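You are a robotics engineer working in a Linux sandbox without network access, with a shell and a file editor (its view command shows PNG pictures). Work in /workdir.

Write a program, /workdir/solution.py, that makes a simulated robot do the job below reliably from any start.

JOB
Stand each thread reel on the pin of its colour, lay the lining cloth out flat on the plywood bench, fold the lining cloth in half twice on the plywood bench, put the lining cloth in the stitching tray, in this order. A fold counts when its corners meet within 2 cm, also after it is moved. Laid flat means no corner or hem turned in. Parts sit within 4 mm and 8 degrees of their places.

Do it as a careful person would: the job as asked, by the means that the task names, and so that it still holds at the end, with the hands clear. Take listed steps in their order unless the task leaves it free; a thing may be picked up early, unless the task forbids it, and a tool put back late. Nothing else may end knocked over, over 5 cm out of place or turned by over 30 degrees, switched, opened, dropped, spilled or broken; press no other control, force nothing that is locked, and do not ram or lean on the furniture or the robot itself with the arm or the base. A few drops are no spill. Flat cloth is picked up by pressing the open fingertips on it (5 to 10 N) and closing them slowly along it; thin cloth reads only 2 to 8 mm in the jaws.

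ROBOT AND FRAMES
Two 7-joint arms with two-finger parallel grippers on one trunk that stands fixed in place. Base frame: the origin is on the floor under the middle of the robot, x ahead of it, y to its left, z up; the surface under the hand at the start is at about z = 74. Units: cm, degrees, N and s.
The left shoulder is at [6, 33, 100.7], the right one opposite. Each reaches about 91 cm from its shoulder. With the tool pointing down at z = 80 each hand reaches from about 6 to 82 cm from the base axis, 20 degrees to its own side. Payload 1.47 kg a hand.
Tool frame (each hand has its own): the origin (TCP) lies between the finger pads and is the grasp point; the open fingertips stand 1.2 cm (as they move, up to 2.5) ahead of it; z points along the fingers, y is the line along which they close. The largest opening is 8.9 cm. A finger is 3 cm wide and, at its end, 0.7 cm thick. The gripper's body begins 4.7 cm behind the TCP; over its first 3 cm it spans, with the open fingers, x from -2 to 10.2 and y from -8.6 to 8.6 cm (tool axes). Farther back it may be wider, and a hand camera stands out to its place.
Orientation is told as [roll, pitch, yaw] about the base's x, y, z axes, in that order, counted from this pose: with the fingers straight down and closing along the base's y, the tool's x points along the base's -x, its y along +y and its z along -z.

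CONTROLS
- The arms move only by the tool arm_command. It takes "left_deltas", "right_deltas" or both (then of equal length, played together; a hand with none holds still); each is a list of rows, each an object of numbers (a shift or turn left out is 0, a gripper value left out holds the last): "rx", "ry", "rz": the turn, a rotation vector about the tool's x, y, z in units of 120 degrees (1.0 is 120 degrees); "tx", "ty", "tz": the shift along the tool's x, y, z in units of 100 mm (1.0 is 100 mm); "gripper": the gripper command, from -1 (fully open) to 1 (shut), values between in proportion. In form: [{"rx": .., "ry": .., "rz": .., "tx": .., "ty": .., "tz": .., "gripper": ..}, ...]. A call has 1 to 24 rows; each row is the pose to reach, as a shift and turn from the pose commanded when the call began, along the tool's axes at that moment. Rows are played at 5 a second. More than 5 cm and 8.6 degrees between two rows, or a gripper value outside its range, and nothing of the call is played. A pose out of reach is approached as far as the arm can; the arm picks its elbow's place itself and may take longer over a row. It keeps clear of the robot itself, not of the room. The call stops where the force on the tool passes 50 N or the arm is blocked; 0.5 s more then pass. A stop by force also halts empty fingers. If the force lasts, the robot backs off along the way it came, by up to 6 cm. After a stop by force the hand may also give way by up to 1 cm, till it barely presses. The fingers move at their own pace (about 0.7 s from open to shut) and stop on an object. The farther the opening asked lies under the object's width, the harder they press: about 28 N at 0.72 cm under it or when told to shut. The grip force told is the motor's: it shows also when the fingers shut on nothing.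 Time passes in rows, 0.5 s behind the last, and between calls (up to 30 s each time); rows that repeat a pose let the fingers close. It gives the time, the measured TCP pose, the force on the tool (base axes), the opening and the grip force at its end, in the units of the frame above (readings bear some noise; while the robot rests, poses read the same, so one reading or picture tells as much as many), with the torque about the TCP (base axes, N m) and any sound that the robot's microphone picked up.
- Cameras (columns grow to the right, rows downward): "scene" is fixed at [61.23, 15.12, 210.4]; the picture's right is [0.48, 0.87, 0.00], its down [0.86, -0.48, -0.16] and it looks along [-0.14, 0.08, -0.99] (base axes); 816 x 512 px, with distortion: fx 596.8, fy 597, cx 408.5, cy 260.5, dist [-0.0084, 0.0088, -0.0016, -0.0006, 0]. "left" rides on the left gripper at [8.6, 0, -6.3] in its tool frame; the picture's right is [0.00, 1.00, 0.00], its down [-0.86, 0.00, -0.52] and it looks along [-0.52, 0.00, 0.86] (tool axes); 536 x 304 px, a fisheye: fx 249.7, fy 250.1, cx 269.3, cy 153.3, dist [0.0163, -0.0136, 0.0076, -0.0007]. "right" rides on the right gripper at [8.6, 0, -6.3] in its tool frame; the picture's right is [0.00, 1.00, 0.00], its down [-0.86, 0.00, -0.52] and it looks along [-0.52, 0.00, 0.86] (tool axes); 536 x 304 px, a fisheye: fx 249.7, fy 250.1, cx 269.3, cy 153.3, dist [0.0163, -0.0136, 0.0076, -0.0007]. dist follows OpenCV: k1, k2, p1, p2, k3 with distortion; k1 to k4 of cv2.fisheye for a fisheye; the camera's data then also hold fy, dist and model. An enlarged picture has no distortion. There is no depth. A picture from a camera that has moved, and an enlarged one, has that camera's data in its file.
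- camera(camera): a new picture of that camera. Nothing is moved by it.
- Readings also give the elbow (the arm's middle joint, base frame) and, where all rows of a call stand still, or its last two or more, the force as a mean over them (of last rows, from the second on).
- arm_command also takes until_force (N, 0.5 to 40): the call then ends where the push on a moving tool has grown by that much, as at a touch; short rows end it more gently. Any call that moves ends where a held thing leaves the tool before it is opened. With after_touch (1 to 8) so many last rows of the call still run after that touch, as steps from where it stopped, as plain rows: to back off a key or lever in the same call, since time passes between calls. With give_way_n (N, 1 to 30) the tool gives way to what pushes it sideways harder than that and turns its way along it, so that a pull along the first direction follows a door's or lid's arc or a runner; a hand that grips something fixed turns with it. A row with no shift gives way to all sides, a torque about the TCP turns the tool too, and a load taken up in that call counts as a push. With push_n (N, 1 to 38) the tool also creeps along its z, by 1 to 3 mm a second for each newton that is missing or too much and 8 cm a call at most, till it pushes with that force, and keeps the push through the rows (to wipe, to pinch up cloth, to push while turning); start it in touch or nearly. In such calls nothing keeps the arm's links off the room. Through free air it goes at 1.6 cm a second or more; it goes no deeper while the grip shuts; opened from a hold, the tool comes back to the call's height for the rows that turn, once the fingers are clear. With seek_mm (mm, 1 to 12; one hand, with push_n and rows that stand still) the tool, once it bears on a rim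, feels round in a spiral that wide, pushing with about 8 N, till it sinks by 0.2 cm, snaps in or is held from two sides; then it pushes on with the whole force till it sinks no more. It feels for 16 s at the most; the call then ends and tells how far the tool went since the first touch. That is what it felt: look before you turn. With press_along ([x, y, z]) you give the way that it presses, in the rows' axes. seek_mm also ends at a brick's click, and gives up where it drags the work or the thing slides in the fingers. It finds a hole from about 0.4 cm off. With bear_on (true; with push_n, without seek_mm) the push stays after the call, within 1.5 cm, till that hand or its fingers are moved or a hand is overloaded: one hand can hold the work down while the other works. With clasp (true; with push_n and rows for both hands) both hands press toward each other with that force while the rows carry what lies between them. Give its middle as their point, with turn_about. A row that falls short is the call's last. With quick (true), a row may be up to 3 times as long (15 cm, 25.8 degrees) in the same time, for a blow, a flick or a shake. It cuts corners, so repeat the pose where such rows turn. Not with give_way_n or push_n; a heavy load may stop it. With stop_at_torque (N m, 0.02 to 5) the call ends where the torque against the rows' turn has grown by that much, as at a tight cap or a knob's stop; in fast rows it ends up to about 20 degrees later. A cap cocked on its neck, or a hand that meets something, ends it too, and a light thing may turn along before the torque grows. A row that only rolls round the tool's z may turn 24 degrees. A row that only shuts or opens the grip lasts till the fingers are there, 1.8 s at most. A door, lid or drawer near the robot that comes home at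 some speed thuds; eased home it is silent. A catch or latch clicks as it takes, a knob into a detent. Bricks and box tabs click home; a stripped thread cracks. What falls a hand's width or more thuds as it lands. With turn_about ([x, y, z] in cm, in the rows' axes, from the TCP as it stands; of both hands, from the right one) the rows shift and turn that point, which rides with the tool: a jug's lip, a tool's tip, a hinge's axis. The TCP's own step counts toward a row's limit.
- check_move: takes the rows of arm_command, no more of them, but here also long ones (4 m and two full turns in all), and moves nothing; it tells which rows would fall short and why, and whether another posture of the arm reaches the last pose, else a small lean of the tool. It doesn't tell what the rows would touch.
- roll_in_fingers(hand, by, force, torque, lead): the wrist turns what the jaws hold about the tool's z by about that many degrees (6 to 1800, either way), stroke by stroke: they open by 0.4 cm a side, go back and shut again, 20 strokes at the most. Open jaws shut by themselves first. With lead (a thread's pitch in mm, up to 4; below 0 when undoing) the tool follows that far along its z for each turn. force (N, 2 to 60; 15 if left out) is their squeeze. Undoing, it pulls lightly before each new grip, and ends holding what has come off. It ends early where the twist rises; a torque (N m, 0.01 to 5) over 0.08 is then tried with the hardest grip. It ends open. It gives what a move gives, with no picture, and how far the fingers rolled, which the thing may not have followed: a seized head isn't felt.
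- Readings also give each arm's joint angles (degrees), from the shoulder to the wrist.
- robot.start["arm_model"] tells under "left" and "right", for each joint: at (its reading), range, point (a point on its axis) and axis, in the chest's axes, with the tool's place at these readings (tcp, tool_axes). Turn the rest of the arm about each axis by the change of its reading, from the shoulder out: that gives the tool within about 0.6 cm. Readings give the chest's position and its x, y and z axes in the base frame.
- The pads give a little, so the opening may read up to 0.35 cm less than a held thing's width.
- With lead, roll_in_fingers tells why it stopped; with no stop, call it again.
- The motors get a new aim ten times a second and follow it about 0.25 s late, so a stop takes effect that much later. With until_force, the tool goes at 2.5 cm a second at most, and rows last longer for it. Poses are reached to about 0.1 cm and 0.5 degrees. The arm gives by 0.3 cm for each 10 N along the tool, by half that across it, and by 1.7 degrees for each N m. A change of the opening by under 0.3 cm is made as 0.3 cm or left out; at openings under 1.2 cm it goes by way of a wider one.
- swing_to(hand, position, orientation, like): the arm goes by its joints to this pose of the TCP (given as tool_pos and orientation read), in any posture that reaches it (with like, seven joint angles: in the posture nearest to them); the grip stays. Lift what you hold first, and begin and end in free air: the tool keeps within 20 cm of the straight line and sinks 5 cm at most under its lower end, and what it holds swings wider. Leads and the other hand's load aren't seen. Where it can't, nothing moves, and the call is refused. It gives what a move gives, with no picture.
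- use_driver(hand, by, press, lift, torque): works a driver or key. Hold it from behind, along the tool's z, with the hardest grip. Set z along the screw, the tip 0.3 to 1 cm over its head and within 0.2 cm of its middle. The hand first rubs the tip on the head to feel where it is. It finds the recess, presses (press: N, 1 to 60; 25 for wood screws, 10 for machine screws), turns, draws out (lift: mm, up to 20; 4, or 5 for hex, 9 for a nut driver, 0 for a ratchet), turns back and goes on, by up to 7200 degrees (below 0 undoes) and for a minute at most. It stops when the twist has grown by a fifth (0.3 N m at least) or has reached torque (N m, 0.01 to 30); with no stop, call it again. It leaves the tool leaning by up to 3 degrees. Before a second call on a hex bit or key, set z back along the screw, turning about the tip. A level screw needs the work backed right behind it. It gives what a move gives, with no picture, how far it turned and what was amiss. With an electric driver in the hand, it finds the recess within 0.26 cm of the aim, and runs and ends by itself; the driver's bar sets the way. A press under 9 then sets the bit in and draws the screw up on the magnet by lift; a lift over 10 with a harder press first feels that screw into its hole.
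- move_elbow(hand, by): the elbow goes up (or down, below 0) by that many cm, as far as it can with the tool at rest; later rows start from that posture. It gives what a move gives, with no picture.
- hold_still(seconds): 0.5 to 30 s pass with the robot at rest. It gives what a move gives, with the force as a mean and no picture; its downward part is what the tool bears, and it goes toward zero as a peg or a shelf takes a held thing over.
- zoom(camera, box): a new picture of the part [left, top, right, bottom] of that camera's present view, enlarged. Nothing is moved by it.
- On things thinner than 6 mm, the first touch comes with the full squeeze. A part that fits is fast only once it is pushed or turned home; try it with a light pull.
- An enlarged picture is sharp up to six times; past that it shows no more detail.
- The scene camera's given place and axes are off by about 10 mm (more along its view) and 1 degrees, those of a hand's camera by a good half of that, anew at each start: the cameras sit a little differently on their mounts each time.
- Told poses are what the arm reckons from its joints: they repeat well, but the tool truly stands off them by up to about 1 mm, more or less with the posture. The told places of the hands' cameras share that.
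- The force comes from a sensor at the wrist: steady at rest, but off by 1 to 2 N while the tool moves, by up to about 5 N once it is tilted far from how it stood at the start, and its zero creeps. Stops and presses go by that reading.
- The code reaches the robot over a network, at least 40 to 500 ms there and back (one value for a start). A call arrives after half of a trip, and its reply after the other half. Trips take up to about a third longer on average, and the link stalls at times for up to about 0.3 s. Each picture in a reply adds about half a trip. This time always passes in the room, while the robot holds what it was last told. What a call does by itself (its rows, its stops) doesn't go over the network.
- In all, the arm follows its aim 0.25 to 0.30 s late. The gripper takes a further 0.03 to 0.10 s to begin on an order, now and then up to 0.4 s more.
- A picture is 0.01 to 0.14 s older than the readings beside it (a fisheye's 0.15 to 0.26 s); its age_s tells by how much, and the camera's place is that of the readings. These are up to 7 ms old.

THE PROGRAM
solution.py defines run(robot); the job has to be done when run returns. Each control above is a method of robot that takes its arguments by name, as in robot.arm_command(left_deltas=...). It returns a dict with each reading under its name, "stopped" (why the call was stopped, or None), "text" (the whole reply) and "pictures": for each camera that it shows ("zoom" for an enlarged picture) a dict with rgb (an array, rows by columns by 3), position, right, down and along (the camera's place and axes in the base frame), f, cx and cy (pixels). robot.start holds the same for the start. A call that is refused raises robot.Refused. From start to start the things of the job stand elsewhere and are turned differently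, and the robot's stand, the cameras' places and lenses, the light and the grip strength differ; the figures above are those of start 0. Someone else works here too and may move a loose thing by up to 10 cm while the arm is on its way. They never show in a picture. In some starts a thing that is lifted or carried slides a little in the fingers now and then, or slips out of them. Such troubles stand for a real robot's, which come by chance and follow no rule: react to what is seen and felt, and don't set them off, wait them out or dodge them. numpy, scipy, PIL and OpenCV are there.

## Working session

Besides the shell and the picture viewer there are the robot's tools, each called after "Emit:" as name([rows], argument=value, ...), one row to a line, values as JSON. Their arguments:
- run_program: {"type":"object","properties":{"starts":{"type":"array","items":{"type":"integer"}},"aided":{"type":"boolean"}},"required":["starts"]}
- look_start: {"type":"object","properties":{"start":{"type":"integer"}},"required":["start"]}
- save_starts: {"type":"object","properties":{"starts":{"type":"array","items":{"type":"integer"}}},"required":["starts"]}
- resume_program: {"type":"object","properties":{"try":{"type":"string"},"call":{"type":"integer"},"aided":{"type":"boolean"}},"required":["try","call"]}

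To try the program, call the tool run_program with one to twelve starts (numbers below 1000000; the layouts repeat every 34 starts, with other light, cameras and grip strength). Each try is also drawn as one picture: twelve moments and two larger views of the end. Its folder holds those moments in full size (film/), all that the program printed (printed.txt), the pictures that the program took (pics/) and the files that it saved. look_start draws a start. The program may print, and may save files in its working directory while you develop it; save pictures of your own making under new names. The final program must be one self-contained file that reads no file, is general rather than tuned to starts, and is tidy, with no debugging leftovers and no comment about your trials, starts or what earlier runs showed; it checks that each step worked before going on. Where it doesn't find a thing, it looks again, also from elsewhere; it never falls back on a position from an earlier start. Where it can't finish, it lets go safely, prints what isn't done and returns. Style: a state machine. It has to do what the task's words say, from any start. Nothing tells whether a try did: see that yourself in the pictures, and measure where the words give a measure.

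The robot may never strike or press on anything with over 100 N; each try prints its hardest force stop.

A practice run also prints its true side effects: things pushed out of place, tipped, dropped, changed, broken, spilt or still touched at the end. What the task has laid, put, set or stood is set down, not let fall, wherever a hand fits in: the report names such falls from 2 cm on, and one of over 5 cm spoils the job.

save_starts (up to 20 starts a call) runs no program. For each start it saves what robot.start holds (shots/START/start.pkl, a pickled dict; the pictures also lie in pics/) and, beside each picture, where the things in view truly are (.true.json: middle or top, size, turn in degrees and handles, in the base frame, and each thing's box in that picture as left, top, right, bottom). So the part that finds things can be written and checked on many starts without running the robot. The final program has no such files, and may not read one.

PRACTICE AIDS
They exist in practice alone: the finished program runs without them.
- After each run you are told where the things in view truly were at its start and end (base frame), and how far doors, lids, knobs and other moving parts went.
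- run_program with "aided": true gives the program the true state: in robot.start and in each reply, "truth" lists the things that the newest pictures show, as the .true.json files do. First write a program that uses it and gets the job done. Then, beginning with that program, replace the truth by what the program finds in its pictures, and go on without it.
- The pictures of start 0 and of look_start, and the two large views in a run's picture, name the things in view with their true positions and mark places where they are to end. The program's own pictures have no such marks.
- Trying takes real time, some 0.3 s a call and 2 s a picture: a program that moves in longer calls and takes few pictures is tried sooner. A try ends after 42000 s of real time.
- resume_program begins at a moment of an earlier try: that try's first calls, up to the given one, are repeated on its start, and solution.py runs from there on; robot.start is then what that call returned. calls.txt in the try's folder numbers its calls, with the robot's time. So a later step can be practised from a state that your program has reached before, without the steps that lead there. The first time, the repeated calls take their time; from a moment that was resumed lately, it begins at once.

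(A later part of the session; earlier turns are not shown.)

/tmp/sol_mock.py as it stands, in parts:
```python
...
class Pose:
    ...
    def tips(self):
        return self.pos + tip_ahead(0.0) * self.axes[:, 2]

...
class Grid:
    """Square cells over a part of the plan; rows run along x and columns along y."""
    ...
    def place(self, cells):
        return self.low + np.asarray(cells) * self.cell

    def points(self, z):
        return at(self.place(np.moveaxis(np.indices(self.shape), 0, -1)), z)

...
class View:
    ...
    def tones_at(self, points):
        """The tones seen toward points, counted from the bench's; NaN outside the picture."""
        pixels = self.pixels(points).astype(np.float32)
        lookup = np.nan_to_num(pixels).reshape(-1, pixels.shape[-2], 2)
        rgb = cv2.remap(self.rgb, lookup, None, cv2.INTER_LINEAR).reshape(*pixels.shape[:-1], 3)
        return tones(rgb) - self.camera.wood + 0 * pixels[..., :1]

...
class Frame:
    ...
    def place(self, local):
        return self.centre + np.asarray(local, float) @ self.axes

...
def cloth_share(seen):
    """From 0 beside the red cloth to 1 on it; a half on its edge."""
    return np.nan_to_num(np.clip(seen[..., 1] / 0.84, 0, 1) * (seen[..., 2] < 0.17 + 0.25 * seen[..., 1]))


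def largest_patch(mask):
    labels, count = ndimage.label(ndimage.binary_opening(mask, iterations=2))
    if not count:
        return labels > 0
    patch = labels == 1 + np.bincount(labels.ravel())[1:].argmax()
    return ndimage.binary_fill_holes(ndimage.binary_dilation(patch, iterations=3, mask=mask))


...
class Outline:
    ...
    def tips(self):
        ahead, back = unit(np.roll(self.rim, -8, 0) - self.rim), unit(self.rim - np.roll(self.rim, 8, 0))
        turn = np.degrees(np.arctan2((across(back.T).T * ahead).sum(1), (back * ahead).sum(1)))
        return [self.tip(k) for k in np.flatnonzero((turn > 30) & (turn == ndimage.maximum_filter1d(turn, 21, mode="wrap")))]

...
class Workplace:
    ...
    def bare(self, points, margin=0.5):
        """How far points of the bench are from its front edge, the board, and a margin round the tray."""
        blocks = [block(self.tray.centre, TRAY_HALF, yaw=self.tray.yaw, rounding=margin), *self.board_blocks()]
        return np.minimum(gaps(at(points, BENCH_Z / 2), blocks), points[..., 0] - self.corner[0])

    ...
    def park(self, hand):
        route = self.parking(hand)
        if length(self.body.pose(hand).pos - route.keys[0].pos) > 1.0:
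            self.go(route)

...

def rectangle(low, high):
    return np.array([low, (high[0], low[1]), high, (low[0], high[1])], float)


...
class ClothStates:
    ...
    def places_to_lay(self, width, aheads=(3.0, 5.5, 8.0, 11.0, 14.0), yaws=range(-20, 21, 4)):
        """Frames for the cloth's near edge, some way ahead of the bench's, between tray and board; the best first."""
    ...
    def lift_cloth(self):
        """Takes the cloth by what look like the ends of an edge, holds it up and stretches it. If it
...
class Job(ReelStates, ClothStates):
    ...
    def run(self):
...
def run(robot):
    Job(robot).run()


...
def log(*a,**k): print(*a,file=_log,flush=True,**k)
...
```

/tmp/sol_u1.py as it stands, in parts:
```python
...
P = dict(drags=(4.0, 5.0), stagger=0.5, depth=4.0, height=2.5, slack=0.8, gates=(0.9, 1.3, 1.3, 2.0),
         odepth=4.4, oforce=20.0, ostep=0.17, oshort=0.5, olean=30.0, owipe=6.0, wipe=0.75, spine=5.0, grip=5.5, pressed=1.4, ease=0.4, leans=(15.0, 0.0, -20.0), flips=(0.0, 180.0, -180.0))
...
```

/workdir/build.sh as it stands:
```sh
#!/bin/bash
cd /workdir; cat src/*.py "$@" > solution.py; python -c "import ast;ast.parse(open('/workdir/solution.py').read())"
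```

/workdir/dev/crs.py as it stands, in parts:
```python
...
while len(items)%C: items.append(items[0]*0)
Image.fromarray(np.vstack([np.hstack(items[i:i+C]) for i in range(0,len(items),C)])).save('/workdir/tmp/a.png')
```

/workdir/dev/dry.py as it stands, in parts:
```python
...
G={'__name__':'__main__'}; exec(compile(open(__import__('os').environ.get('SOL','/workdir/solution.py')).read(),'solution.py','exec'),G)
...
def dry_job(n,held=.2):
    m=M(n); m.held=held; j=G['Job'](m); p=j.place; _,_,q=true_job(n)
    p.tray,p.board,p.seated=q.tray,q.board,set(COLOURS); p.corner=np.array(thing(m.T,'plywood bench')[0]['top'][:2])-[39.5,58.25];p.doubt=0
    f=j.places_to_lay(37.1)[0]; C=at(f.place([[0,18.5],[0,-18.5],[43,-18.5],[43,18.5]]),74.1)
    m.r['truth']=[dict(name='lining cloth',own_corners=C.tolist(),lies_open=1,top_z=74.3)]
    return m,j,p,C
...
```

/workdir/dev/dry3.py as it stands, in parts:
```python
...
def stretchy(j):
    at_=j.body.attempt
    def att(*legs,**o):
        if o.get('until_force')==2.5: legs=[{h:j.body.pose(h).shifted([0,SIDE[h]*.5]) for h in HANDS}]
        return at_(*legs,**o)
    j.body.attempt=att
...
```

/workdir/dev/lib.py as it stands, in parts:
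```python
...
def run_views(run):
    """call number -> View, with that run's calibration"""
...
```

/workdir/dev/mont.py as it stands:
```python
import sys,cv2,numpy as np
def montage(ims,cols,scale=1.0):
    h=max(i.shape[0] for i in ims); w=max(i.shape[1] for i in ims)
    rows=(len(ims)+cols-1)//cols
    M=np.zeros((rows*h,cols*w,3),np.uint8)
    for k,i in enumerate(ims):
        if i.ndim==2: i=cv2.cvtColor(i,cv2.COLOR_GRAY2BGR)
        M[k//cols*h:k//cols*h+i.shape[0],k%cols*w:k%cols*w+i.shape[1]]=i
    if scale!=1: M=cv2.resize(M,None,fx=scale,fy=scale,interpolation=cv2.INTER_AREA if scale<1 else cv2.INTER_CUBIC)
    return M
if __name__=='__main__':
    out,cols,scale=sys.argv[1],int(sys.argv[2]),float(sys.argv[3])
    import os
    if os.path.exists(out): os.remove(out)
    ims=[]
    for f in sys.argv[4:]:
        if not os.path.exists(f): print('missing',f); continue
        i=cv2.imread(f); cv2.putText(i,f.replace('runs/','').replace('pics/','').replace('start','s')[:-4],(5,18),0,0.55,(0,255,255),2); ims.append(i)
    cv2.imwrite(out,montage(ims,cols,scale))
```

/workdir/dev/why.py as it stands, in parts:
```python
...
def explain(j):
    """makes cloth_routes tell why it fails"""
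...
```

```bash
cd /workdir/dev; cat dry3.py | head -60; cat > g34.py <<'E'
from why import *
from PIL import Image
ims=[]
for n in range(34):
    m,j,p,C0=dry_job(n,.3)
    g=G['Grid']((10,-45),(90,65),.4); P=g.points(74)[...,:2]; b=p.bare(P,0.)
    im=np.full(b.shape+(3,),235,np.uint8); im[b<0]=(120,120,120)
    def poly(C,col): cv2.polylines(im,[np.round((C-g.low)/g.cell).astype(np.int32)[:,::-1]],True,col,1)
    f=j.places_to_lay(37.1)[0]; poly(f.place(G['rectangle']((0,-18.5),(43,18.5))),(255,0,0))
    f=j.places_to_lay(37.1,[-2.],(-4,0,4))[0]; poly(f.place(G['rectangle']((6,-18.5),(49,18.5))),(0,0,255))
    poly(np.array([(10,0),(14,0.)]),(0,0,0))
    im=np.ascontiguousarray(im[::-1,::-1]); cv2.putText(im,str(n),(4,16),0,.6,(0,120,0),2); im[:,-2:]=0; im[-2:]=0; ims.append(im)
while len(ims)%6: ims.append(ims[0]*0)
Image.fromarray(np.vstack([np.hstack(ims[i:i+6]) for i in range(0,len(ims),6)])).save('/workdir/tmp/a.png')
E
cd ..; ./build.sh exp/dbg.py; cp solution.py /tmp/sol_mock.py; cd dev; time SOL=/tmp/sol_mock.py python g34.py
```

```text
from dry import *
import types
G['LIMIT'][:]=[1e9,1e9]
class Fake:
    def __init__(s,C): s.C=np.array(C,np.float32)
    def tones_at(s,P):
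        m=np.ones(P.shape[:-1],bool); C=s.C
        sg=np.sign(across(C[1]-C[0])@(C[2]-C[1]))
        for a,b in zip(C,np.roll(C,-1,0)): m&=sg*((b-a)[0]*(P[...,1]-a[1])-(b-a)[1]*(P[...,0]-a[0]))>0
        return np.stack([m*0+.5,m*.84,m*0.],-1).astype(np.float32)
def outline(C): return G['Outline'](Fake(C),C.min(0)-4,C.max(0)+4)
def stretchy(j):
    at_=j.body.attempt
    def att(*legs,**o):
        if o.get('until_force')==2.5: legs=[{h:j.body.pose(h).shifted([0,SIDE[h]*.5]) for h in HANDS}]
        return at_(*legs,**o)
    j.body.attempt=att
def park(p):
    for h in HANDS: p.park(h)
def blunt(C,ks):
    D=[]
    for k in range(4): D+=[C[k]+5*unit(C[k-1]-C[k]),C[k]+5*unit(C[k-3]-C[k])] if k in ks else [C[k]]
    return np.array(D)
if __name__=='__main__':
  for n in map(int,sys.argv[1:]):
    m,j,p,C=dry_job(n,.4); C=C[:,:2]; out=[n]; t0=time.process_time(); stretchy(j)
    try:
        for ks,ridge in (((0,1),True),((2,3),True),((2,3),False)) if os.environ.get('LIFT','1')=='1' else ():
            G['P']['ridge']=ridge; j.cloth=outline(blunt(C,ks))
            park(p); j.lift_cloth(); out.append('lift '+' '.join(f'{g[0].spot.round()}' for g in j.holding.values())+f' {"R" if j.pleated else "E"} away{j.away:d}'); j.lay_cloth(); out[-1]+=f' w{j.way_laid[1]:.0f} away{j.way_laid[2]:d} d{j.way_laid[3]}'
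        j.cloth=outline(C); j.folds=0; j.closed=[]
        for f in (0,1):
            park(p); m.held=(.2,.4)[f]; t1=time.process_time()
            pr,R,cl=j.plan_fold(j.cloth.corners,f); t1=time.process_time()-t1
            if not R: out.append('NOFOLD'); break
            j.plan_fold=lambda *a:(pr,R,cl); j.fold_cloth(); del j.plan_fold
            o=G['P']['opening'][f]/2
            a,b=[r.keys[-3].tips[:2] for r in R]; half=length(a-b)/2+G['P']['inset'][f]; hang=R[0].keys[2].tips[2]-76.5
            C=Frame((a+b)/2,bearing(-cl[-1])).place([(-o,-half),(hang,-half),(hang,half),(-o,half)])
            out.append(f'f{f} {pr:.0f} in{bearing(R[0].note[0].sweep):.0f} way{bearing(-cl[-1]):.0f} {2*half:.0f}x{hang+o:.0f} {t1:.0f}s')
            j.cloth=outline(C); j.folds=f+1
        else:
            park(p)
            pr,R=j.plan_carry(j.cloth.corners,j.closed); out.append(f'carry {pr:.0f} {[(r.hand[0],round(length(r.keys[-3].lean))) for r in R]}'); j.carry_cloth()
    except G['Setback'] as e: out.append(repr(e))
    print(*out,f'{time.process_time()-t0:.0f}s',sep=' | ',flush=True)
real	0m16.112s
user	0m14.633s
sys	0m1.052s
```

View /workdir/tmp/a.png

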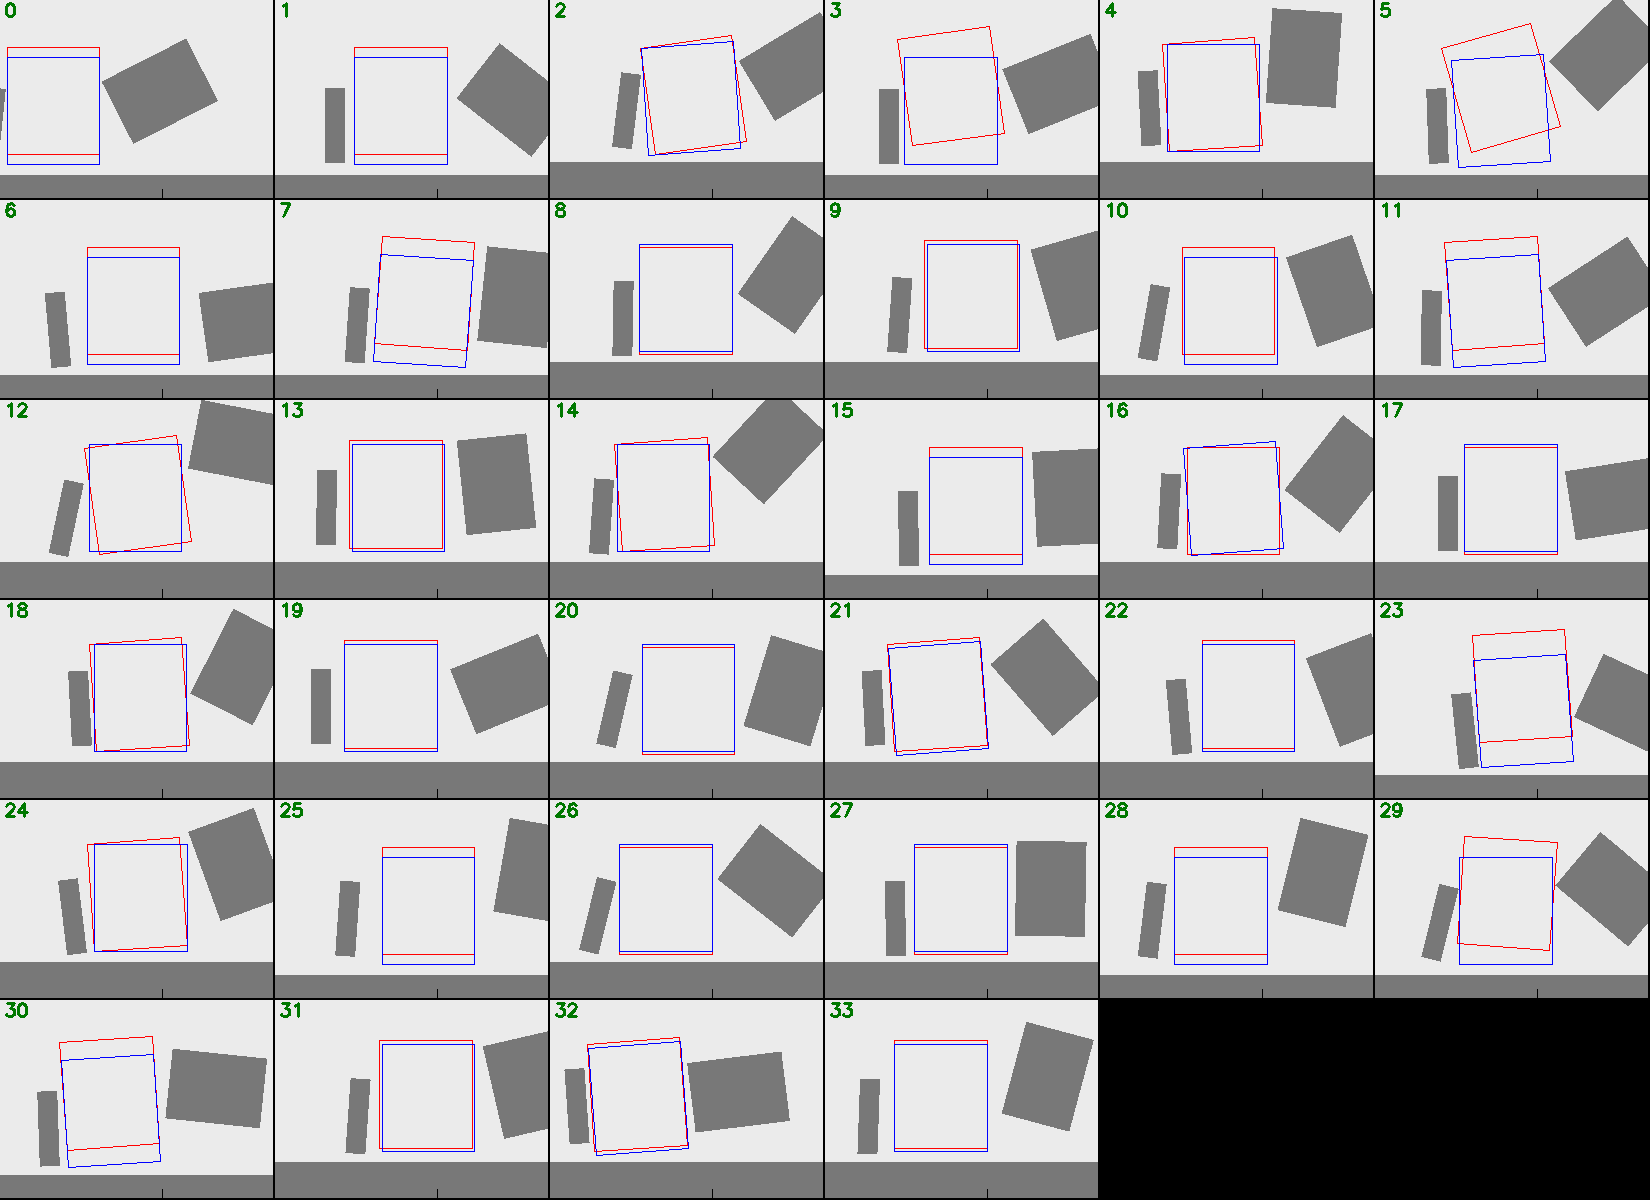

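```bash
cd /workdir/dev; cat ov2.py; for s in 2 21 14; do grep -E "LOOK|TRAIL" ../runs/110_start$s/log.txt | cut -c1-150 | sed -n 5,22p; done
```

```text
from lib import *
def edge_seen(v,y0,x0):
    out=[]
    for ys in (np.arange(y0[0]-3.5,y0[0]-1,.2),np.arange(y0[1]+1,y0[1]+3.5,.2)):
        xs=np.arange(x0-1.5,x0+1.5,.02); P=np.stack([*np.meshgrid(xs,ys,indexing='ij'),np.full((len(xs),len(ys)),74.)],-1)
        T=np.nanmean(v.tones_at(P)[...,0],1); T=np.exp(T); d=np.gradient(ndimage.gaussian_filter1d(T,3)); out.append(xs[np.nanargmax(np.nan_to_num(d))])
    return np.array(out)
for d in sorted(sum((glob.glob(f'/workdir/runs/{r}_start*') for r in sys.argv[1:]),[])):
    V=run_views(d.split('/')[-1])
    for c,(e,w) in V.cal['cams'].items(): V.cams[c].wood=np.array(w,np.float32)
    st=''; E=19.5 if V.cal['corner'][0]<22 else 24.5
    for l in open(d+'/log.txt'):
        if l.startswith('STATE') and 'look_at' not in l: st=l.split()[1]
        if l.startswith('  LOOK') and st in('pat_ends','push_to_edge'):
            m=re.search(r'#(\d+) area (\d+) .*stuck \d+ (.*)',l); n=int(m[1]); C=np.array(eval(m[3])[1])
            if length(C[:,None]-C).max()>4 or int(m[2])>500: continue
            v=V[n]; g=Grid((15,-70),(105,70),.5); P=g.points(74.2); P=P[largest_patch(cloth_share(v.tones_at(P))>.5)][:,:2]
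            o=Outline(v,P.min(0)-4,P.max(0)+4); c=o.corners[length(o.corners-C[:,:2].mean(0)).argmin()]
            near=o.rim[o.rim[:,0]<E+4]
            print(d.split('_start')[-1],n,st[:4],'outline',f'{E-c[0]:.2f}','true',E-C[:,0],'z',C[:,2]-74,'edge',edge_seen(v,(o.rim[:,1].min(),o.rim[:,1].max()),E)-E,'w',o.sides.round(1)[np.argmin(side_middles(o.corners)[:,0])])
  LOOK #82 area 1520 sides [34.39 42.66 36.22 43.02] uneven 0.6 folds None stuck 0 (0.97, [[60.5, 28.2, 74.1], [23.4, 30.6, 72.7], [22.5, -12.0, 71.2]
  LOOK #93 area 1563 sides [37.13 41.76 37.59 42.17] uneven 3.2 folds None stuck 0 (0.96, [[67.3, 27.8, 74.1], [29.9, 29.6, 74.1], [28.1, -12.1, 74.1]
  TRAIL hands 2 dir 176 run 45 right [24.1  -9.94 76.9 ] h-94 l[ -9. -11.] hung h-94 l[20. -2.] left [26.79 28.52 76.92] h86 l[-27.   6.] hung h86 l[2
  LOOK #111 area 1508 sides [33.84 42.89 35.98 43.03] uneven 0.8 folds None stuck 0 (0.95, [[60.0, 28.2, 74.1], [23.8, 30.5, 72.3], [22.9, -12.1, 70.6
  LOOK #122 area 1574 sides [37.33 41.78 37.65 42.47] uneven 3.5 folds None stuck 0 (0.97, [[67.3, 27.7, 74.1], [30.0, 29.5, 74.1], [28.1, -12.5, 74.1
  TRAIL hands 2 dir 176 run 45 right [24.09 -9.99 76.9 ] h-94 l[ -9. -11.] hung h-94 l[20. -2.] left [26.79 28.57 76.93] h86 l[-27.   6.] hung h86 l[2
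  LOOK #140 area 1507 sides [33.85 42.87 36.   42.97] uneven 0.8 folds None stuck 1 (0.94, [[60.0, 28.2, 74.1], [23.7, 30.4, 72.2], [22.8, -12.2, 70.5
  LOOK #151 area 1573 sides [37.44 41.77 37.58 42.36] uneven 3.4 folds None stuck 1 (0.97, [[67.3, 27.7, 74.1], [29.9, 29.6, 74.1], [27.8, -12.4, 74.1
  TRAIL hands 2 dir 176 run 45 right [ 24.09 -10.    76.9 ] h-94 l[ -9. -11.] hung h-94 l[20. -2.] left [26.79 28.58 76.92] h86 l[-27.   6.] hung h86 
  LOOK #169 area 1512 sides [33.95 42.68 36.14 43.2 ] uneven 0.8 folds None stuck 2 (0.95, [[60.2, 28.2, 74.1], [23.6, 30.7, 72.3], [22.8, -12.0, 70.5
  LOOK #180 area 1575 sides [37.29 41.8  37.65 42.34] uneven 3.0 folds None stuck 2 (0.97, [[67.5, 27.9, 74.1], [30.1, 29.9, 74.1], [27.8, -12.1, 74.1
  TRAIL hands 2 dir 176 run 45 right [24.1  -9.88 76.9 ] h-94 l[ -9. -11.] hung h-94 l[20. -2.] left [26.78 28.46 76.93] h86 l[-27.   6.] hung h86 l[2
  LOOK #198 area 1515 sides [33.99 42.87 36.1  43.14] uneven 0.9 folds None stuck 3 (0.95, [[60.2, 28.2, 74.1], [23.6, 30.5, 72.3], [22.9, -12.1, 70.5
  LOOK #209 area 1578 sides [37.35 42.05 37.66 42.31] uneven 3.3 folds None stuck 3 (0.97, [[67.5, 27.9, 74.1], [30.0, 29.7, 74.1], [27.8, -12.2, 74.1
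  TRAIL hands 2 dir 176 run 45 right [24.1  -9.98 76.9 ] h-94 l[ -9. -11.] hung h-94 l[20. -2.] left [26.79 28.56 76.92] h86 l[-27.   6.] hung h86 l[2
  LOOK #227 area 1516 sides [33.95 42.81 36.21 43.18] uneven 0.8 folds None stuck 4 (0.95, [[60.3, 28.2, 74.1], [23.6, 30.6, 72.4], [22.9, -12.0, 70.4
  LOOK #238 area 1575 sides [37.3  41.91 37.68 42.32] uneven 3.3 folds None stuck 4 (0.97, [[67.4, 28.0, 74.1], [30.0, 29.6, 74.1], [28.0, -12.3, 74.1
  TRAIL hands 2 dir 176 run 45 right [24.1  -9.96 76.9 ] h-94 l[ -9. -11.] hung h-94 l[20. -2.] left [26.79 28.54 76.93] h86 l[-27.   6.] hung h86 l[2
  LOOK #85 area 1510 sides [42.73 35.94 43.24 34.02] uneven 1.8 folds None stuck 0 (0.95, [[23.2, 36.6, 70.7], [57.4, 39.6, 74.3], [60.4, -3.8, 74.1],
  LOOK #94 area 1549 sides [42.31 36.66 41.37 37.67] uneven 3.6 folds None stuck 0 (0.96, [[28.0, 36.7, 74.1], [64.7, 39.6, 74.3], [62.8, -2.3, 74.1],
  TRAIL hands 2 dir -176 run 45 right [26.85 -2.05 76.5 ] h-86 l[0. 0.] hung h-86 l[27. 14.] left [24.23 35.47 76.88] h94 l[-28.  -4.] hung h94 l[14. 
  LOOK #113 area 1522 sides [42.38 36.88 43.41 33.76] uneven 0.9 folds None stuck 1 (0.95, [[23.5, 36.7, 70.3], [57.2, 39.7, 74.4], [60.3, -3.7, 74.4]
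  LOOK #122 area 1560 sides [42.33 36.93 41.81 37.65] uneven 4.1 folds None stuck 1 (0.96, [[27.8, 36.9, 74.1], [64.8, 39.7, 74.4], [62.6, -2.5, 74.1]
  TRAIL hands 2 dir 180 run 45 right [25.55  0.11 76.5 ] h-90 l[0. 0.] hung h-90 l[27. 14.] left [25.55 36.89 76.96] h90 l[-27.  -5.] hung h90 l[14. -
  LOOK #141 area 1524 sides [35.64 43.29 34.99 42.13] uneven 2.3 folds None stuck 2 (0.95, [[23.2, 39.3, 72.2], [58.7, 39.6, 74.4], [58.8, -3.8, 74.5]
  LOOK #150 area 1575 sides [42.1  37.11 42.32 37.55] uneven 3.1 folds None stuck 2 (0.97, [[27.8, 39.1, 74.1], [64.6, 39.6, 74.4], [61.6, -3.4, 74.4]
  TRAIL hands 2 dir 180 run 45 right [25.55  0.19 76.5 ] h-90 l[0. 0.] hung h-90 l[27. 14.] left [25.55 36.81 76.96] h90 l[-27.  -5.] hung h90 l[14. -
  LOOK #169 area 1533 sides [35.8  43.35 35.   42.46] uneven 1.9 folds None stuck 3 (0.96, [[22.9, 39.0, 71.7], [58.6, 39.8, 74.4], [59.1, -3.6, 74.3]
  LOOK #178 area 1565 sides [41.92 37.03 41.88 37.67] uneven 3.0 folds None stuck 3 (0.97, [[27.5, 38.7, 74.1], [64.5, 39.6, 74.4], [62.0, -3.0, 74.2]
  TRAIL hands 2 dir 180 run 45 right [25.55  0.06 76.5 ] h-90 l[0. 0.] hung h-90 l[27. 14.] left [25.55 36.94 77.16] h90 l[-41.  -8.] hung h90 l[19. -
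  LOOK #197 area 1518 sides [42.26 36.03 43.46 34.48] uneven 1.6 folds None stuck 4 (0.96, [[23.2, 39.2, 70.8], [58.1, 40.2, 74.4], [58.8, -3.2, 74.4]
  LOOK #206 area 1573 sides [41.9  37.16 42.31 37.59] uneven 3.1 folds None stuck 4 (0.97, [[27.3, 38.8, 74.1], [64.4, 40.2, 74.4], [62.2, -2.9, 74.3]
  TRAIL hands 2 dir -176 run 45 right [26.84 -1.79 76.5 ] h-86 l[0. 0.] hung h-86 l[27. 14.] left [24.25 35.21 76.87] h94 l[-28.  -3.] hung h94 l[14. 
  LOOK #225 area 1504 sides [42.46 35.85 43.43 33.63] uneven 1.9 folds None stuck 5 (0.95, [[23.5, 37.5, 70.2], [57.1, 39.6, 74.4], [59.0, -4.0, 74.3]
  LOOK #235 area 1563 sides [42.04 37.24 41.9  37.61] uneven 3.9 folds None stuck 5 (0.96, [[27.4, 37.3, 74.1], [64.5, 39.5, 74.4], [62.1, -2.9, 74.4]
  TRAIL hands 2 dir -176 run 45 right [26.88 -2.45 76.5 ] h-86 l[0. 0.] hung h-86 l[27. 14.] left [24.2  35.86 76.89] h94 l[-28.  -4.] hung h94 l[14. 
  LOOK #82 area 649 sides [43.88 29.57 21.28 31.44] uneven 9.9 folds None stuck 0 (0.42, [[21.9, 38.1, 73.6], [54.3, 21.8, 74.4], [24.7, -4.9, 76.5], 
  LOOK #102 area 624 sides [28.22 20.53 32.43 43.02] uneven 9.8 folds None stuck 1 (0.41, [[24.6, 39.3, 74.1], [55.1, 20.2, 74.4], [21.3, -2.0, 73.1],
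  TRAIL hands 1 dir 8 run 55 left [72.06 21.07 76.5 ] h50 l[0. 0.] hung h50 l[-9. 16.]
  LOOK #117 area 948 sides [22.89 50.76 28.77 36.13] uneven 5.6 folds None stuck 2 (0.61, [[47.2, 24.5, 74.1], [73.0, 19.7, 77.2], [32.8, 18.6, 74.3],
  TRAIL hands 2 dir -172 run 46 right [37.53  0.92 76.5 ] h138 l[0. 0.] hung h138 l[64. 33.] left [33.31 30.91 76.74] h98 l[-14.   1.] hung h98 l[34. 
  LOOK #137 area 1236 sides [32.7  31.44 45.   36.01] uneven 2.9 folds None stuck 0 (0.77, [[41.3, 0.2, 74.1], [34.1, 33.3, 76.2], [74.0, 24.4, 74.1],
  TRAIL hands 2 dir 180 run 51 right [25.45  3.37 76.5 ] h-90 l[0. 0.] hung h-90 l[43. 22.] left [25.45 35.63 76.92] h-90 l[-28.  -4.] hung h-90 l[32.
  LOOK #156 area 1117 sides [32.81 32.58 34.71 33.01] uneven 1.1 folds None stuck 0 (0.73, [[28.7, 3.0, 74.5], [22.3, 34.5, 67.4], [59.6, 27.3, 74.1],
  LOOK #167 area 1343 sides [41.83 30.46 44.14 35.42] uneven 4.7 folds None stuck 0 (0.84, [[34.7, 0.2, 74.3], [34.2, 33.6, 74.6], [76.7, 24.9, 74.1],
  TRAIL hands 2 dir 180 run 51 right [25.45  3.95 76.5 ] h-90 l[0. 0.] hung h-90 l[43. 22.] left [25.45 35.05 76.9 ] h90 l[-28.  -3.] hung h90 l[32. -
  LOOK #186 area 1373 sides [38.78 32.17 42.81 35.86] uneven 2.0 folds None stuck 0 (0.86, [[24.3, 1.5, 73.9], [22.9, 35.5, 74.3], [64.7, 33.0, 74.1],
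  LOOK #200 area 1480 sides [43.17 29.97 43.8  37.3 ] uneven 2.4 folds None stuck 0 (0.92, [[28.2, 1.0, 74.1], [31.6, 36.7, 74.1], [74.7, 32.4, 74.1],
  TRAIL hands 2 dir 180 run 51 right [25.45  2.96 76.5 ] h-90 l[0. 0.] hung h-90 l[43. 22.] left [25.45 36.04 76.93] h90 l[-28.  -4.] hung h90 l[32. -
  LOOK #220 area 1452 sides [37.45 41.02 31.98 42.52] uneven 1.1 folds None stuck 0 (0.93, [[24.1, 0.3, 72.1], [24.2, 36.6, 72.5], [65.3, 37.4, 74.1],
  LOOK #234 area 1506 sides [43.61 31.43 43.49 37.57] uneven 1.8 folds None stuck 0 (0.95, [[27.8, 0.8, 74.1], [28.3, 37.9, 74.1], [71.6, 37.5, 74.1],
  TRAIL hands 2 dir 180 run 51 right [25.45  2.02 76.5 ] h-90 l[0. 0.] hung h-90 l[43. 21.] left [25.45 36.98 76.96] h-90 l[-27.  -6.] hung h-90 l[32.
  LOOK #256 area 1341 sides [30.02 42.84 35.06 40.56] uneven 1.9 folds None stuck 1 (0.86, [[23.4, 39.2, 72.0], [58.9, 35.1, 74.1], [52.8, -7.8, 74.1]
  LOOK #267 area 1483 sides [37.46 42.02 37.26 37.83] uneven 4.2 folds None stuck 1 (0.92, [[32.1, 36.8, 74.1], [68.8, 34.2, 74.1], [60.8, -6.9, 74.5]
```

```bash
cd /workdir/dev; cat dry.py | head -50; cat > rp.py <<'E'
from why import *
import lib
def moment(run,n,held=.3):
    V=lib.run_views(run)
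    for c,(e,w) in V.cal['cams'].items(): V.cams[c].wood=np.array(w,np.float32)
    v=V[n]; g=lib.Grid((15,-70),(105,70),.5); P=g.points(74.2); P=P[lib.largest_patch(lib.cloth_share(v.tones_at(P))>.5)][:,:2]
    o=G['Outline'](v,P.min(0)-4,P.max(0)+4)
    m,j,p,C0=dry_job(int(run.split('start')[1])%34,held); stretchy(j)
    for t in V.J[n-1].get('truth',[]):
        if t['name']=='stitching tray' and 'centre' in t: p.tray=G['Frame'](np.array(t['centre'][:2]),t['yaw'])
        if t['name']=='reel board': p.board=G['Frame'](np.array(t['centre'][:2]),t['yaw']+90)
    park(p); j.cloth=o
    return m,j,p
E
cat > k2.py <<'E'
from rp import *
m,j,p=moment(sys.argv[1],int(sys.argv[2])); explain(j); j.tries['stuck']=0; j.lifted_area=1600
lr=j.lift_routes
def l(tips,*a):
    print({h:t.point.round() for h,t in tips.items()},a[-1]); return lr(tips,*a)
j.lift_routes=l
print([(t.point.round(),round(t.quality,2)) for t in j.cloth.tips])
j.lift_cloth()
E
export SOL=/tmp/sol_mock.py; (python k2.py 110_start2 122 > /tmp/o1 2>&1 & python k2.py 110_start21 178 >/tmp/o2 2>&1; wait); cut -c1-250 /tmp/o1 /tmp/o2
```

```text
"""runs solution.py's fold state on a kinematic mock with a fake flat cloth"""
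from mock import *
import mock
os.makedirs('/workdir/tmp/dry',exist_ok=True); os.chdir('/workdir/tmp/dry')
G={'__name__':'__main__'}; exec(compile(open(__import__('os').environ.get('SOL','/workdir/solution.py')).read(),'solution.py','exec'),G)
class M(Mock):
    def reply(s): return {**s.r,'text':'','pictures':{}}
    def move_elbow(s,**a): Mock.move_elbow(s,**a); s.fix(); return s.reply()
    def swing_to(s,**a): Mock.swing_to(s,**a); s.fix(); return s.reply()
    def fix(s):
        for k,v in s.r.items():
            if isinstance(v,np.ndarray): s.r[k]=v.tolist()
    def hold_still(s,seconds): return s.reply()
    def camera(s,camera): return {**s.reply(),'pictures':s.start['pictures']}
    def arm_command(s,**a):
        for h in HANDS:
            q=np.array([s.r[h+'_joint angles']],float); arm=s.arm[h]; p,A=arm.tool(*arm.links(q))
            for r in a.get(h+'_deltas',[]):
                for _ in range(6): q,_m=arm.step_toward(q,p+A@(10*np.array([r['tx'],r['ty'],r['tz']])),A@turning(120*np.array([r['rx'],r['ry'],r['rz']])))
                if 'gripper' in r: s.r[h+'_width']=max(s.held,(1-r['gripper'])*4.45)
            s.set(h,q[0])
        s.fix(); return s.reply()
def dry_job(n,held=.2):
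    m=M(n); m.held=held; j=G['Job'](m); p=j.place; _,_,q=true_job(n)
    p.tray,p.board,p.seated=q.tray,q.board,set(COLOURS); p.corner=np.array(thing(m.T,'plywood bench')[0]['top'][:2])-[39.5,58.25];p.doubt=0
    f=j.places_to_lay(37.1)[0]; C=at(f.place([[0,18.5],[0,-18.5],[43,-18.5],[43,18.5]]),74.1)
    m.r['truth']=[dict(name='lining cloth',own_corners=C.tolist(),lies_open=1,top_z=74.3)]
    return m,j,p,C
if __name__=='__main__':
    m,j,p,C=dry_job(1); print(j.fold_cloth()); print(open('trials.jsonl').read()[:900])
[(array([ 28., -12.]), 0.99), (array([ 61., -13.]), 0.06), (array([67., 28.]), 1.0), (array([30., 29.]), 1.0)]
{'left': array([67., 28.]), 'right': array([30., 29.])} False
    | left ok 24 | right ok 13 | FOUND
{'left': array([30., 29.]), 'right': array([67., 28.])} False
[(array([28., -2.]), 0.94), (array([62., -3.]), 0.22), (array([65., 40.]), 1.0), (array([28., 39.]), 0.99)]
{'left': array([65., 40.]), 'right': array([28., 39.])} False
    | left ok 17 | right ok 21 | apart -1.5 leg 1 | 
{'left': array([28., 39.]), 'right': array([65., 40.])} False
{'left': array([65., 40.]), 'right': array([28., 39.])} True
    | left ok 17 | right ok 21 | apart -1.5 leg 1 | 
{'left': array([28., 39.]), 'right': array([65., 40.])} True
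    no grip ['right']
{'left': array([28., -2.]), 'right': array([62., -3.])} False
    no grip ['right']
{'left': array([62., -3.]), 'right': array([28., -2.])} False
{'left': array([28., -2.]), 'right': array([62., -3.])} True
    no grip ['right']
{'left': array([62., -3.]), 'right': array([28., -2.])} True
    no grip ['left']
{'left': array([28., -2.]), 'right': array([28., 39.])} False
{'left': array([28., 39.]), 'right': array([28., -2.])} False
    | left ok 19 | right ok 18 | FOUND
```

```bash
cd /workdir/dev; cat > sides.py <<'E'
import sys,re,glob,numpy as np
from collections import defaultdict
R=defaultdict(list)
for run in sys.argv[1:]:
  for d in sorted(glob.glob(f'/workdir/runs/{run}_start*')):
    st=d.split('start')[-1]; cur=None; look=None; state=''
    def close():
        if cur and len(cur['p'])>=2 and cur['a']>1275 and cur['res']:
            a,b=cur['p'][:2]; w=np.linalg.norm(a-b); s=(a+b)/2-cur['c']
            side='near' if s[0]<-abs(s[1]) else 'far' if s[0]>abs(s[1]) else 'left' if s[1]>0 else 'right'
            R[side,'wide' if w>36 else 'narrow'].append(f"{st}:{cur['m']:.1f}>{cur['res']}")
    for l in open(d+'/log.txt'):
        if l.startswith('STATE'):
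            s=l.split()[1]
            if s!='look_at_cloth': state=s
            if s=='lift_cloth':
                close(); cur=dict(p=[],a=look[0],c=look[1],m=look[2],res='')
            if s=='fold_once' and cur: cur['res']+='*'; close(); cur=None
        elif l.startswith('  MISFIT'): mis=[float(v) for v in l.split()[1:4]]
        elif l.startswith('  PINCH') and cur: cur['p'].append(np.array(re.search(r'\[(.*?)\]',l)[1].split(),float))
        elif l.startswith('  LOOK'):
            m=re.search(r'#(\d+) area (\d+) .*uneven (\S+) folds (\S+) stuck \d+ (.*)',l); t=eval(m[5])
            look=int(m[2]),np.mean(t[1],0)[:2],mis[0]
            if cur: cur['res']=f'{mis[0]:.1f}'+state[0]
    close()
for k,v in sorted(R.items()): print(k,sum('*' in x for x in v),'/',len(v),' '.join(v))
E
python sides.py 104 110; ls ../runs | sed 's/_start.*//' | uniq -c | tail -25 | tr '\n' ' '
```

```text
('far', 'narrow') 5 / 10 11:2.6>1.0p 26:4.2>0.6p* 26:4.9>0.5p* 3:2.3>1.6p 30:3.2>0.8p* 0:2.1>4.0l 23:3.3>0.8p* 29:4.7>0.5p* 4:2.6>5.7l 4:4.9>2.8l
('far', 'wide') 1 / 1 3:2.4>0.8p*
('left', 'narrow') 4 / 9 1:3.8>1.6p 8:2.6>0.5p* 14:5.2>2.8d 14:3.3>3.2l 18:1.5>0.6p* 4:5.7>5.7d 4:5.7>0.7p* 7:7.3>2.1d 7:1.3>0.6p*
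('left', 'wide') 3 / 6 15:4.5>0.8p* 20:2.5>0.8p* 10:1.2>0.7p* 18:1.5>1.5p 21:3.5>3.6d 23:1.7>1.5p
('near', 'narrow') 4 / 12 11:1.0>0.9p* 3:1.6>0.9p* 0:4.0>3.6l 0:5.6>5.2d 14:6.6>7.1d 14:7.1>5.7d 14:2.8>1.2p 14:2.9>3.1d 14:3.1>3.9d 14:3.9>3.3d 27:3.7>0.4p* 4:2.8>0.8p*
('near', 'wide') 2 / 23 2:3.2>3.5d 2:3.5>3.4d 2:3.4>3.0d 2:3.0>3.3d 2:3.3>3.3d 2:3.3>3.1d 2:3.1>3.1d 2:3.1>3.1d 2:3.1>3.3d 2:3.3>3.4d 2:3.4>3.4d 2:3.4>3.4d 2:3.4>3.1d 2:3.1>3.4d 2:3.4>3.0l 21:3.6>4.1d 21:4.1>3.1d 21:3.1>3.0d 21:3.0>3.1d 21:3.1>3.9d 21:3.9>0.7p* 7:2.1>0.5p* 7:3.1>1.3p
('right', 'narrow') 8 / 16 11:2.8>2.4l 15:3.7>0.4p* 20:4.5>3.5d 20:3.5>0.5p* 25:5.8>0.7p* 3:3.6>2.4d 5:2.6>0.4p* 5:3.0>0.6p* 0:4.7>5.5d 0:5.5>2.1l 0:3.6>5.6l 0:5.2>0.9p* 23:1.5>3.3d 23:1.3>0.5p* 29:7.4>0.6p* 33:1.8>1.3p
('right', 'wide') 1 / 4 14:5.7>5.2d 14:1.2>2.9d 27:1.2>27.6l 33:1.3>0.6p*
      1 087       1 088      12 089       1 090       1 091       1 092       1 093       1 094       1 095       1 096       1 097       1 098       1 099       1 100       1 101       1 102       1 103      12 104       1 105       1 106       1 107       1 108       1 109      12 110       1 111 
```

```bash
cd /workdir/dev; python lk.py 110 14#186 14#200 14#220 14#234 14#294 14#304 14#323 14#337 14#389 14#400 14#419 14#430 14#449 14#460 14#479 14#490 0#129 0#140 0#161 0#181 0#201 0#242 0#253 23#223 size=260 cols=6; grep -E "LOOK" ../runs/110_start14/log.txt | sed -n 19,28p | sed 's/sides.*stuck//' | cut -c1-200
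```

```text
  LOOK #369 area 1607  0 (0.99, [[29.3, 1.4, 74.1], [27.8, 38.2, 74.1], [70.9, 40.2, 74.1], [71.4, 3.6, 75.4]])
  LOOK #389 area 1519  1 (0.95, [[22.8, 36.9, 72.4], [59.0, 37.3, 74.1], [59.1, -6.0, 74.1], [22.7, -2.9, 72.9]])
  LOOK #400 area 1525  1 (0.94, [[27.8, 35.7, 75.0], [64.6, 36.5, 74.1], [62.5, -5.1, 74.1], [28.1, -3.2, 74.6]])
  LOOK #419 area 1524  2 (0.97, [[23.4, 36.7, 71.9], [59.0, 36.9, 74.1], [59.0, -6.5, 74.1], [22.2, -4.5, 73.5]])
  LOOK #430 area 1550  2 (0.96, [[27.9, 36.1, 74.1], [64.9, 36.3, 74.1], [61.9, -5.7, 74.2], [28.4, -3.9, 75.0]])
  LOOK #449 area 1461  3 (0.92, [[23.5, 36.9, 71.6], [58.9, 35.1, 74.1], [56.7, -8.0, 74.1], [22.9, -4.0, 70.2]])
  LOOK #460 area 1543  3 (0.95, [[29.6, 36.1, 74.1], [66.8, 34.6, 74.1], [60.8, -6.9, 74.5], [28.3, -4.0, 75.1]])
  LOOK #479 area 1484  4 (0.95, [[23.4, 37.1, 71.8], [59.0, 36.3, 74.1], [57.3, -6.8, 74.1], [21.6, -2.5, 73.9]])
  LOOK #490 area 1559  4 (0.96, [[29.0, 36.9, 74.1], [66.2, 35.6, 74.1], [61.6, -6.0, 74.4], [28.1, -3.6, 74.9]])
  LOOK #512 area 1506  5 (0.93, [[27.6, 2.1, 74.1], [25.0, 37.0, 74.5], [64.7, 37.3, 74.1], [62.9, 1.0, 75.0]])
```

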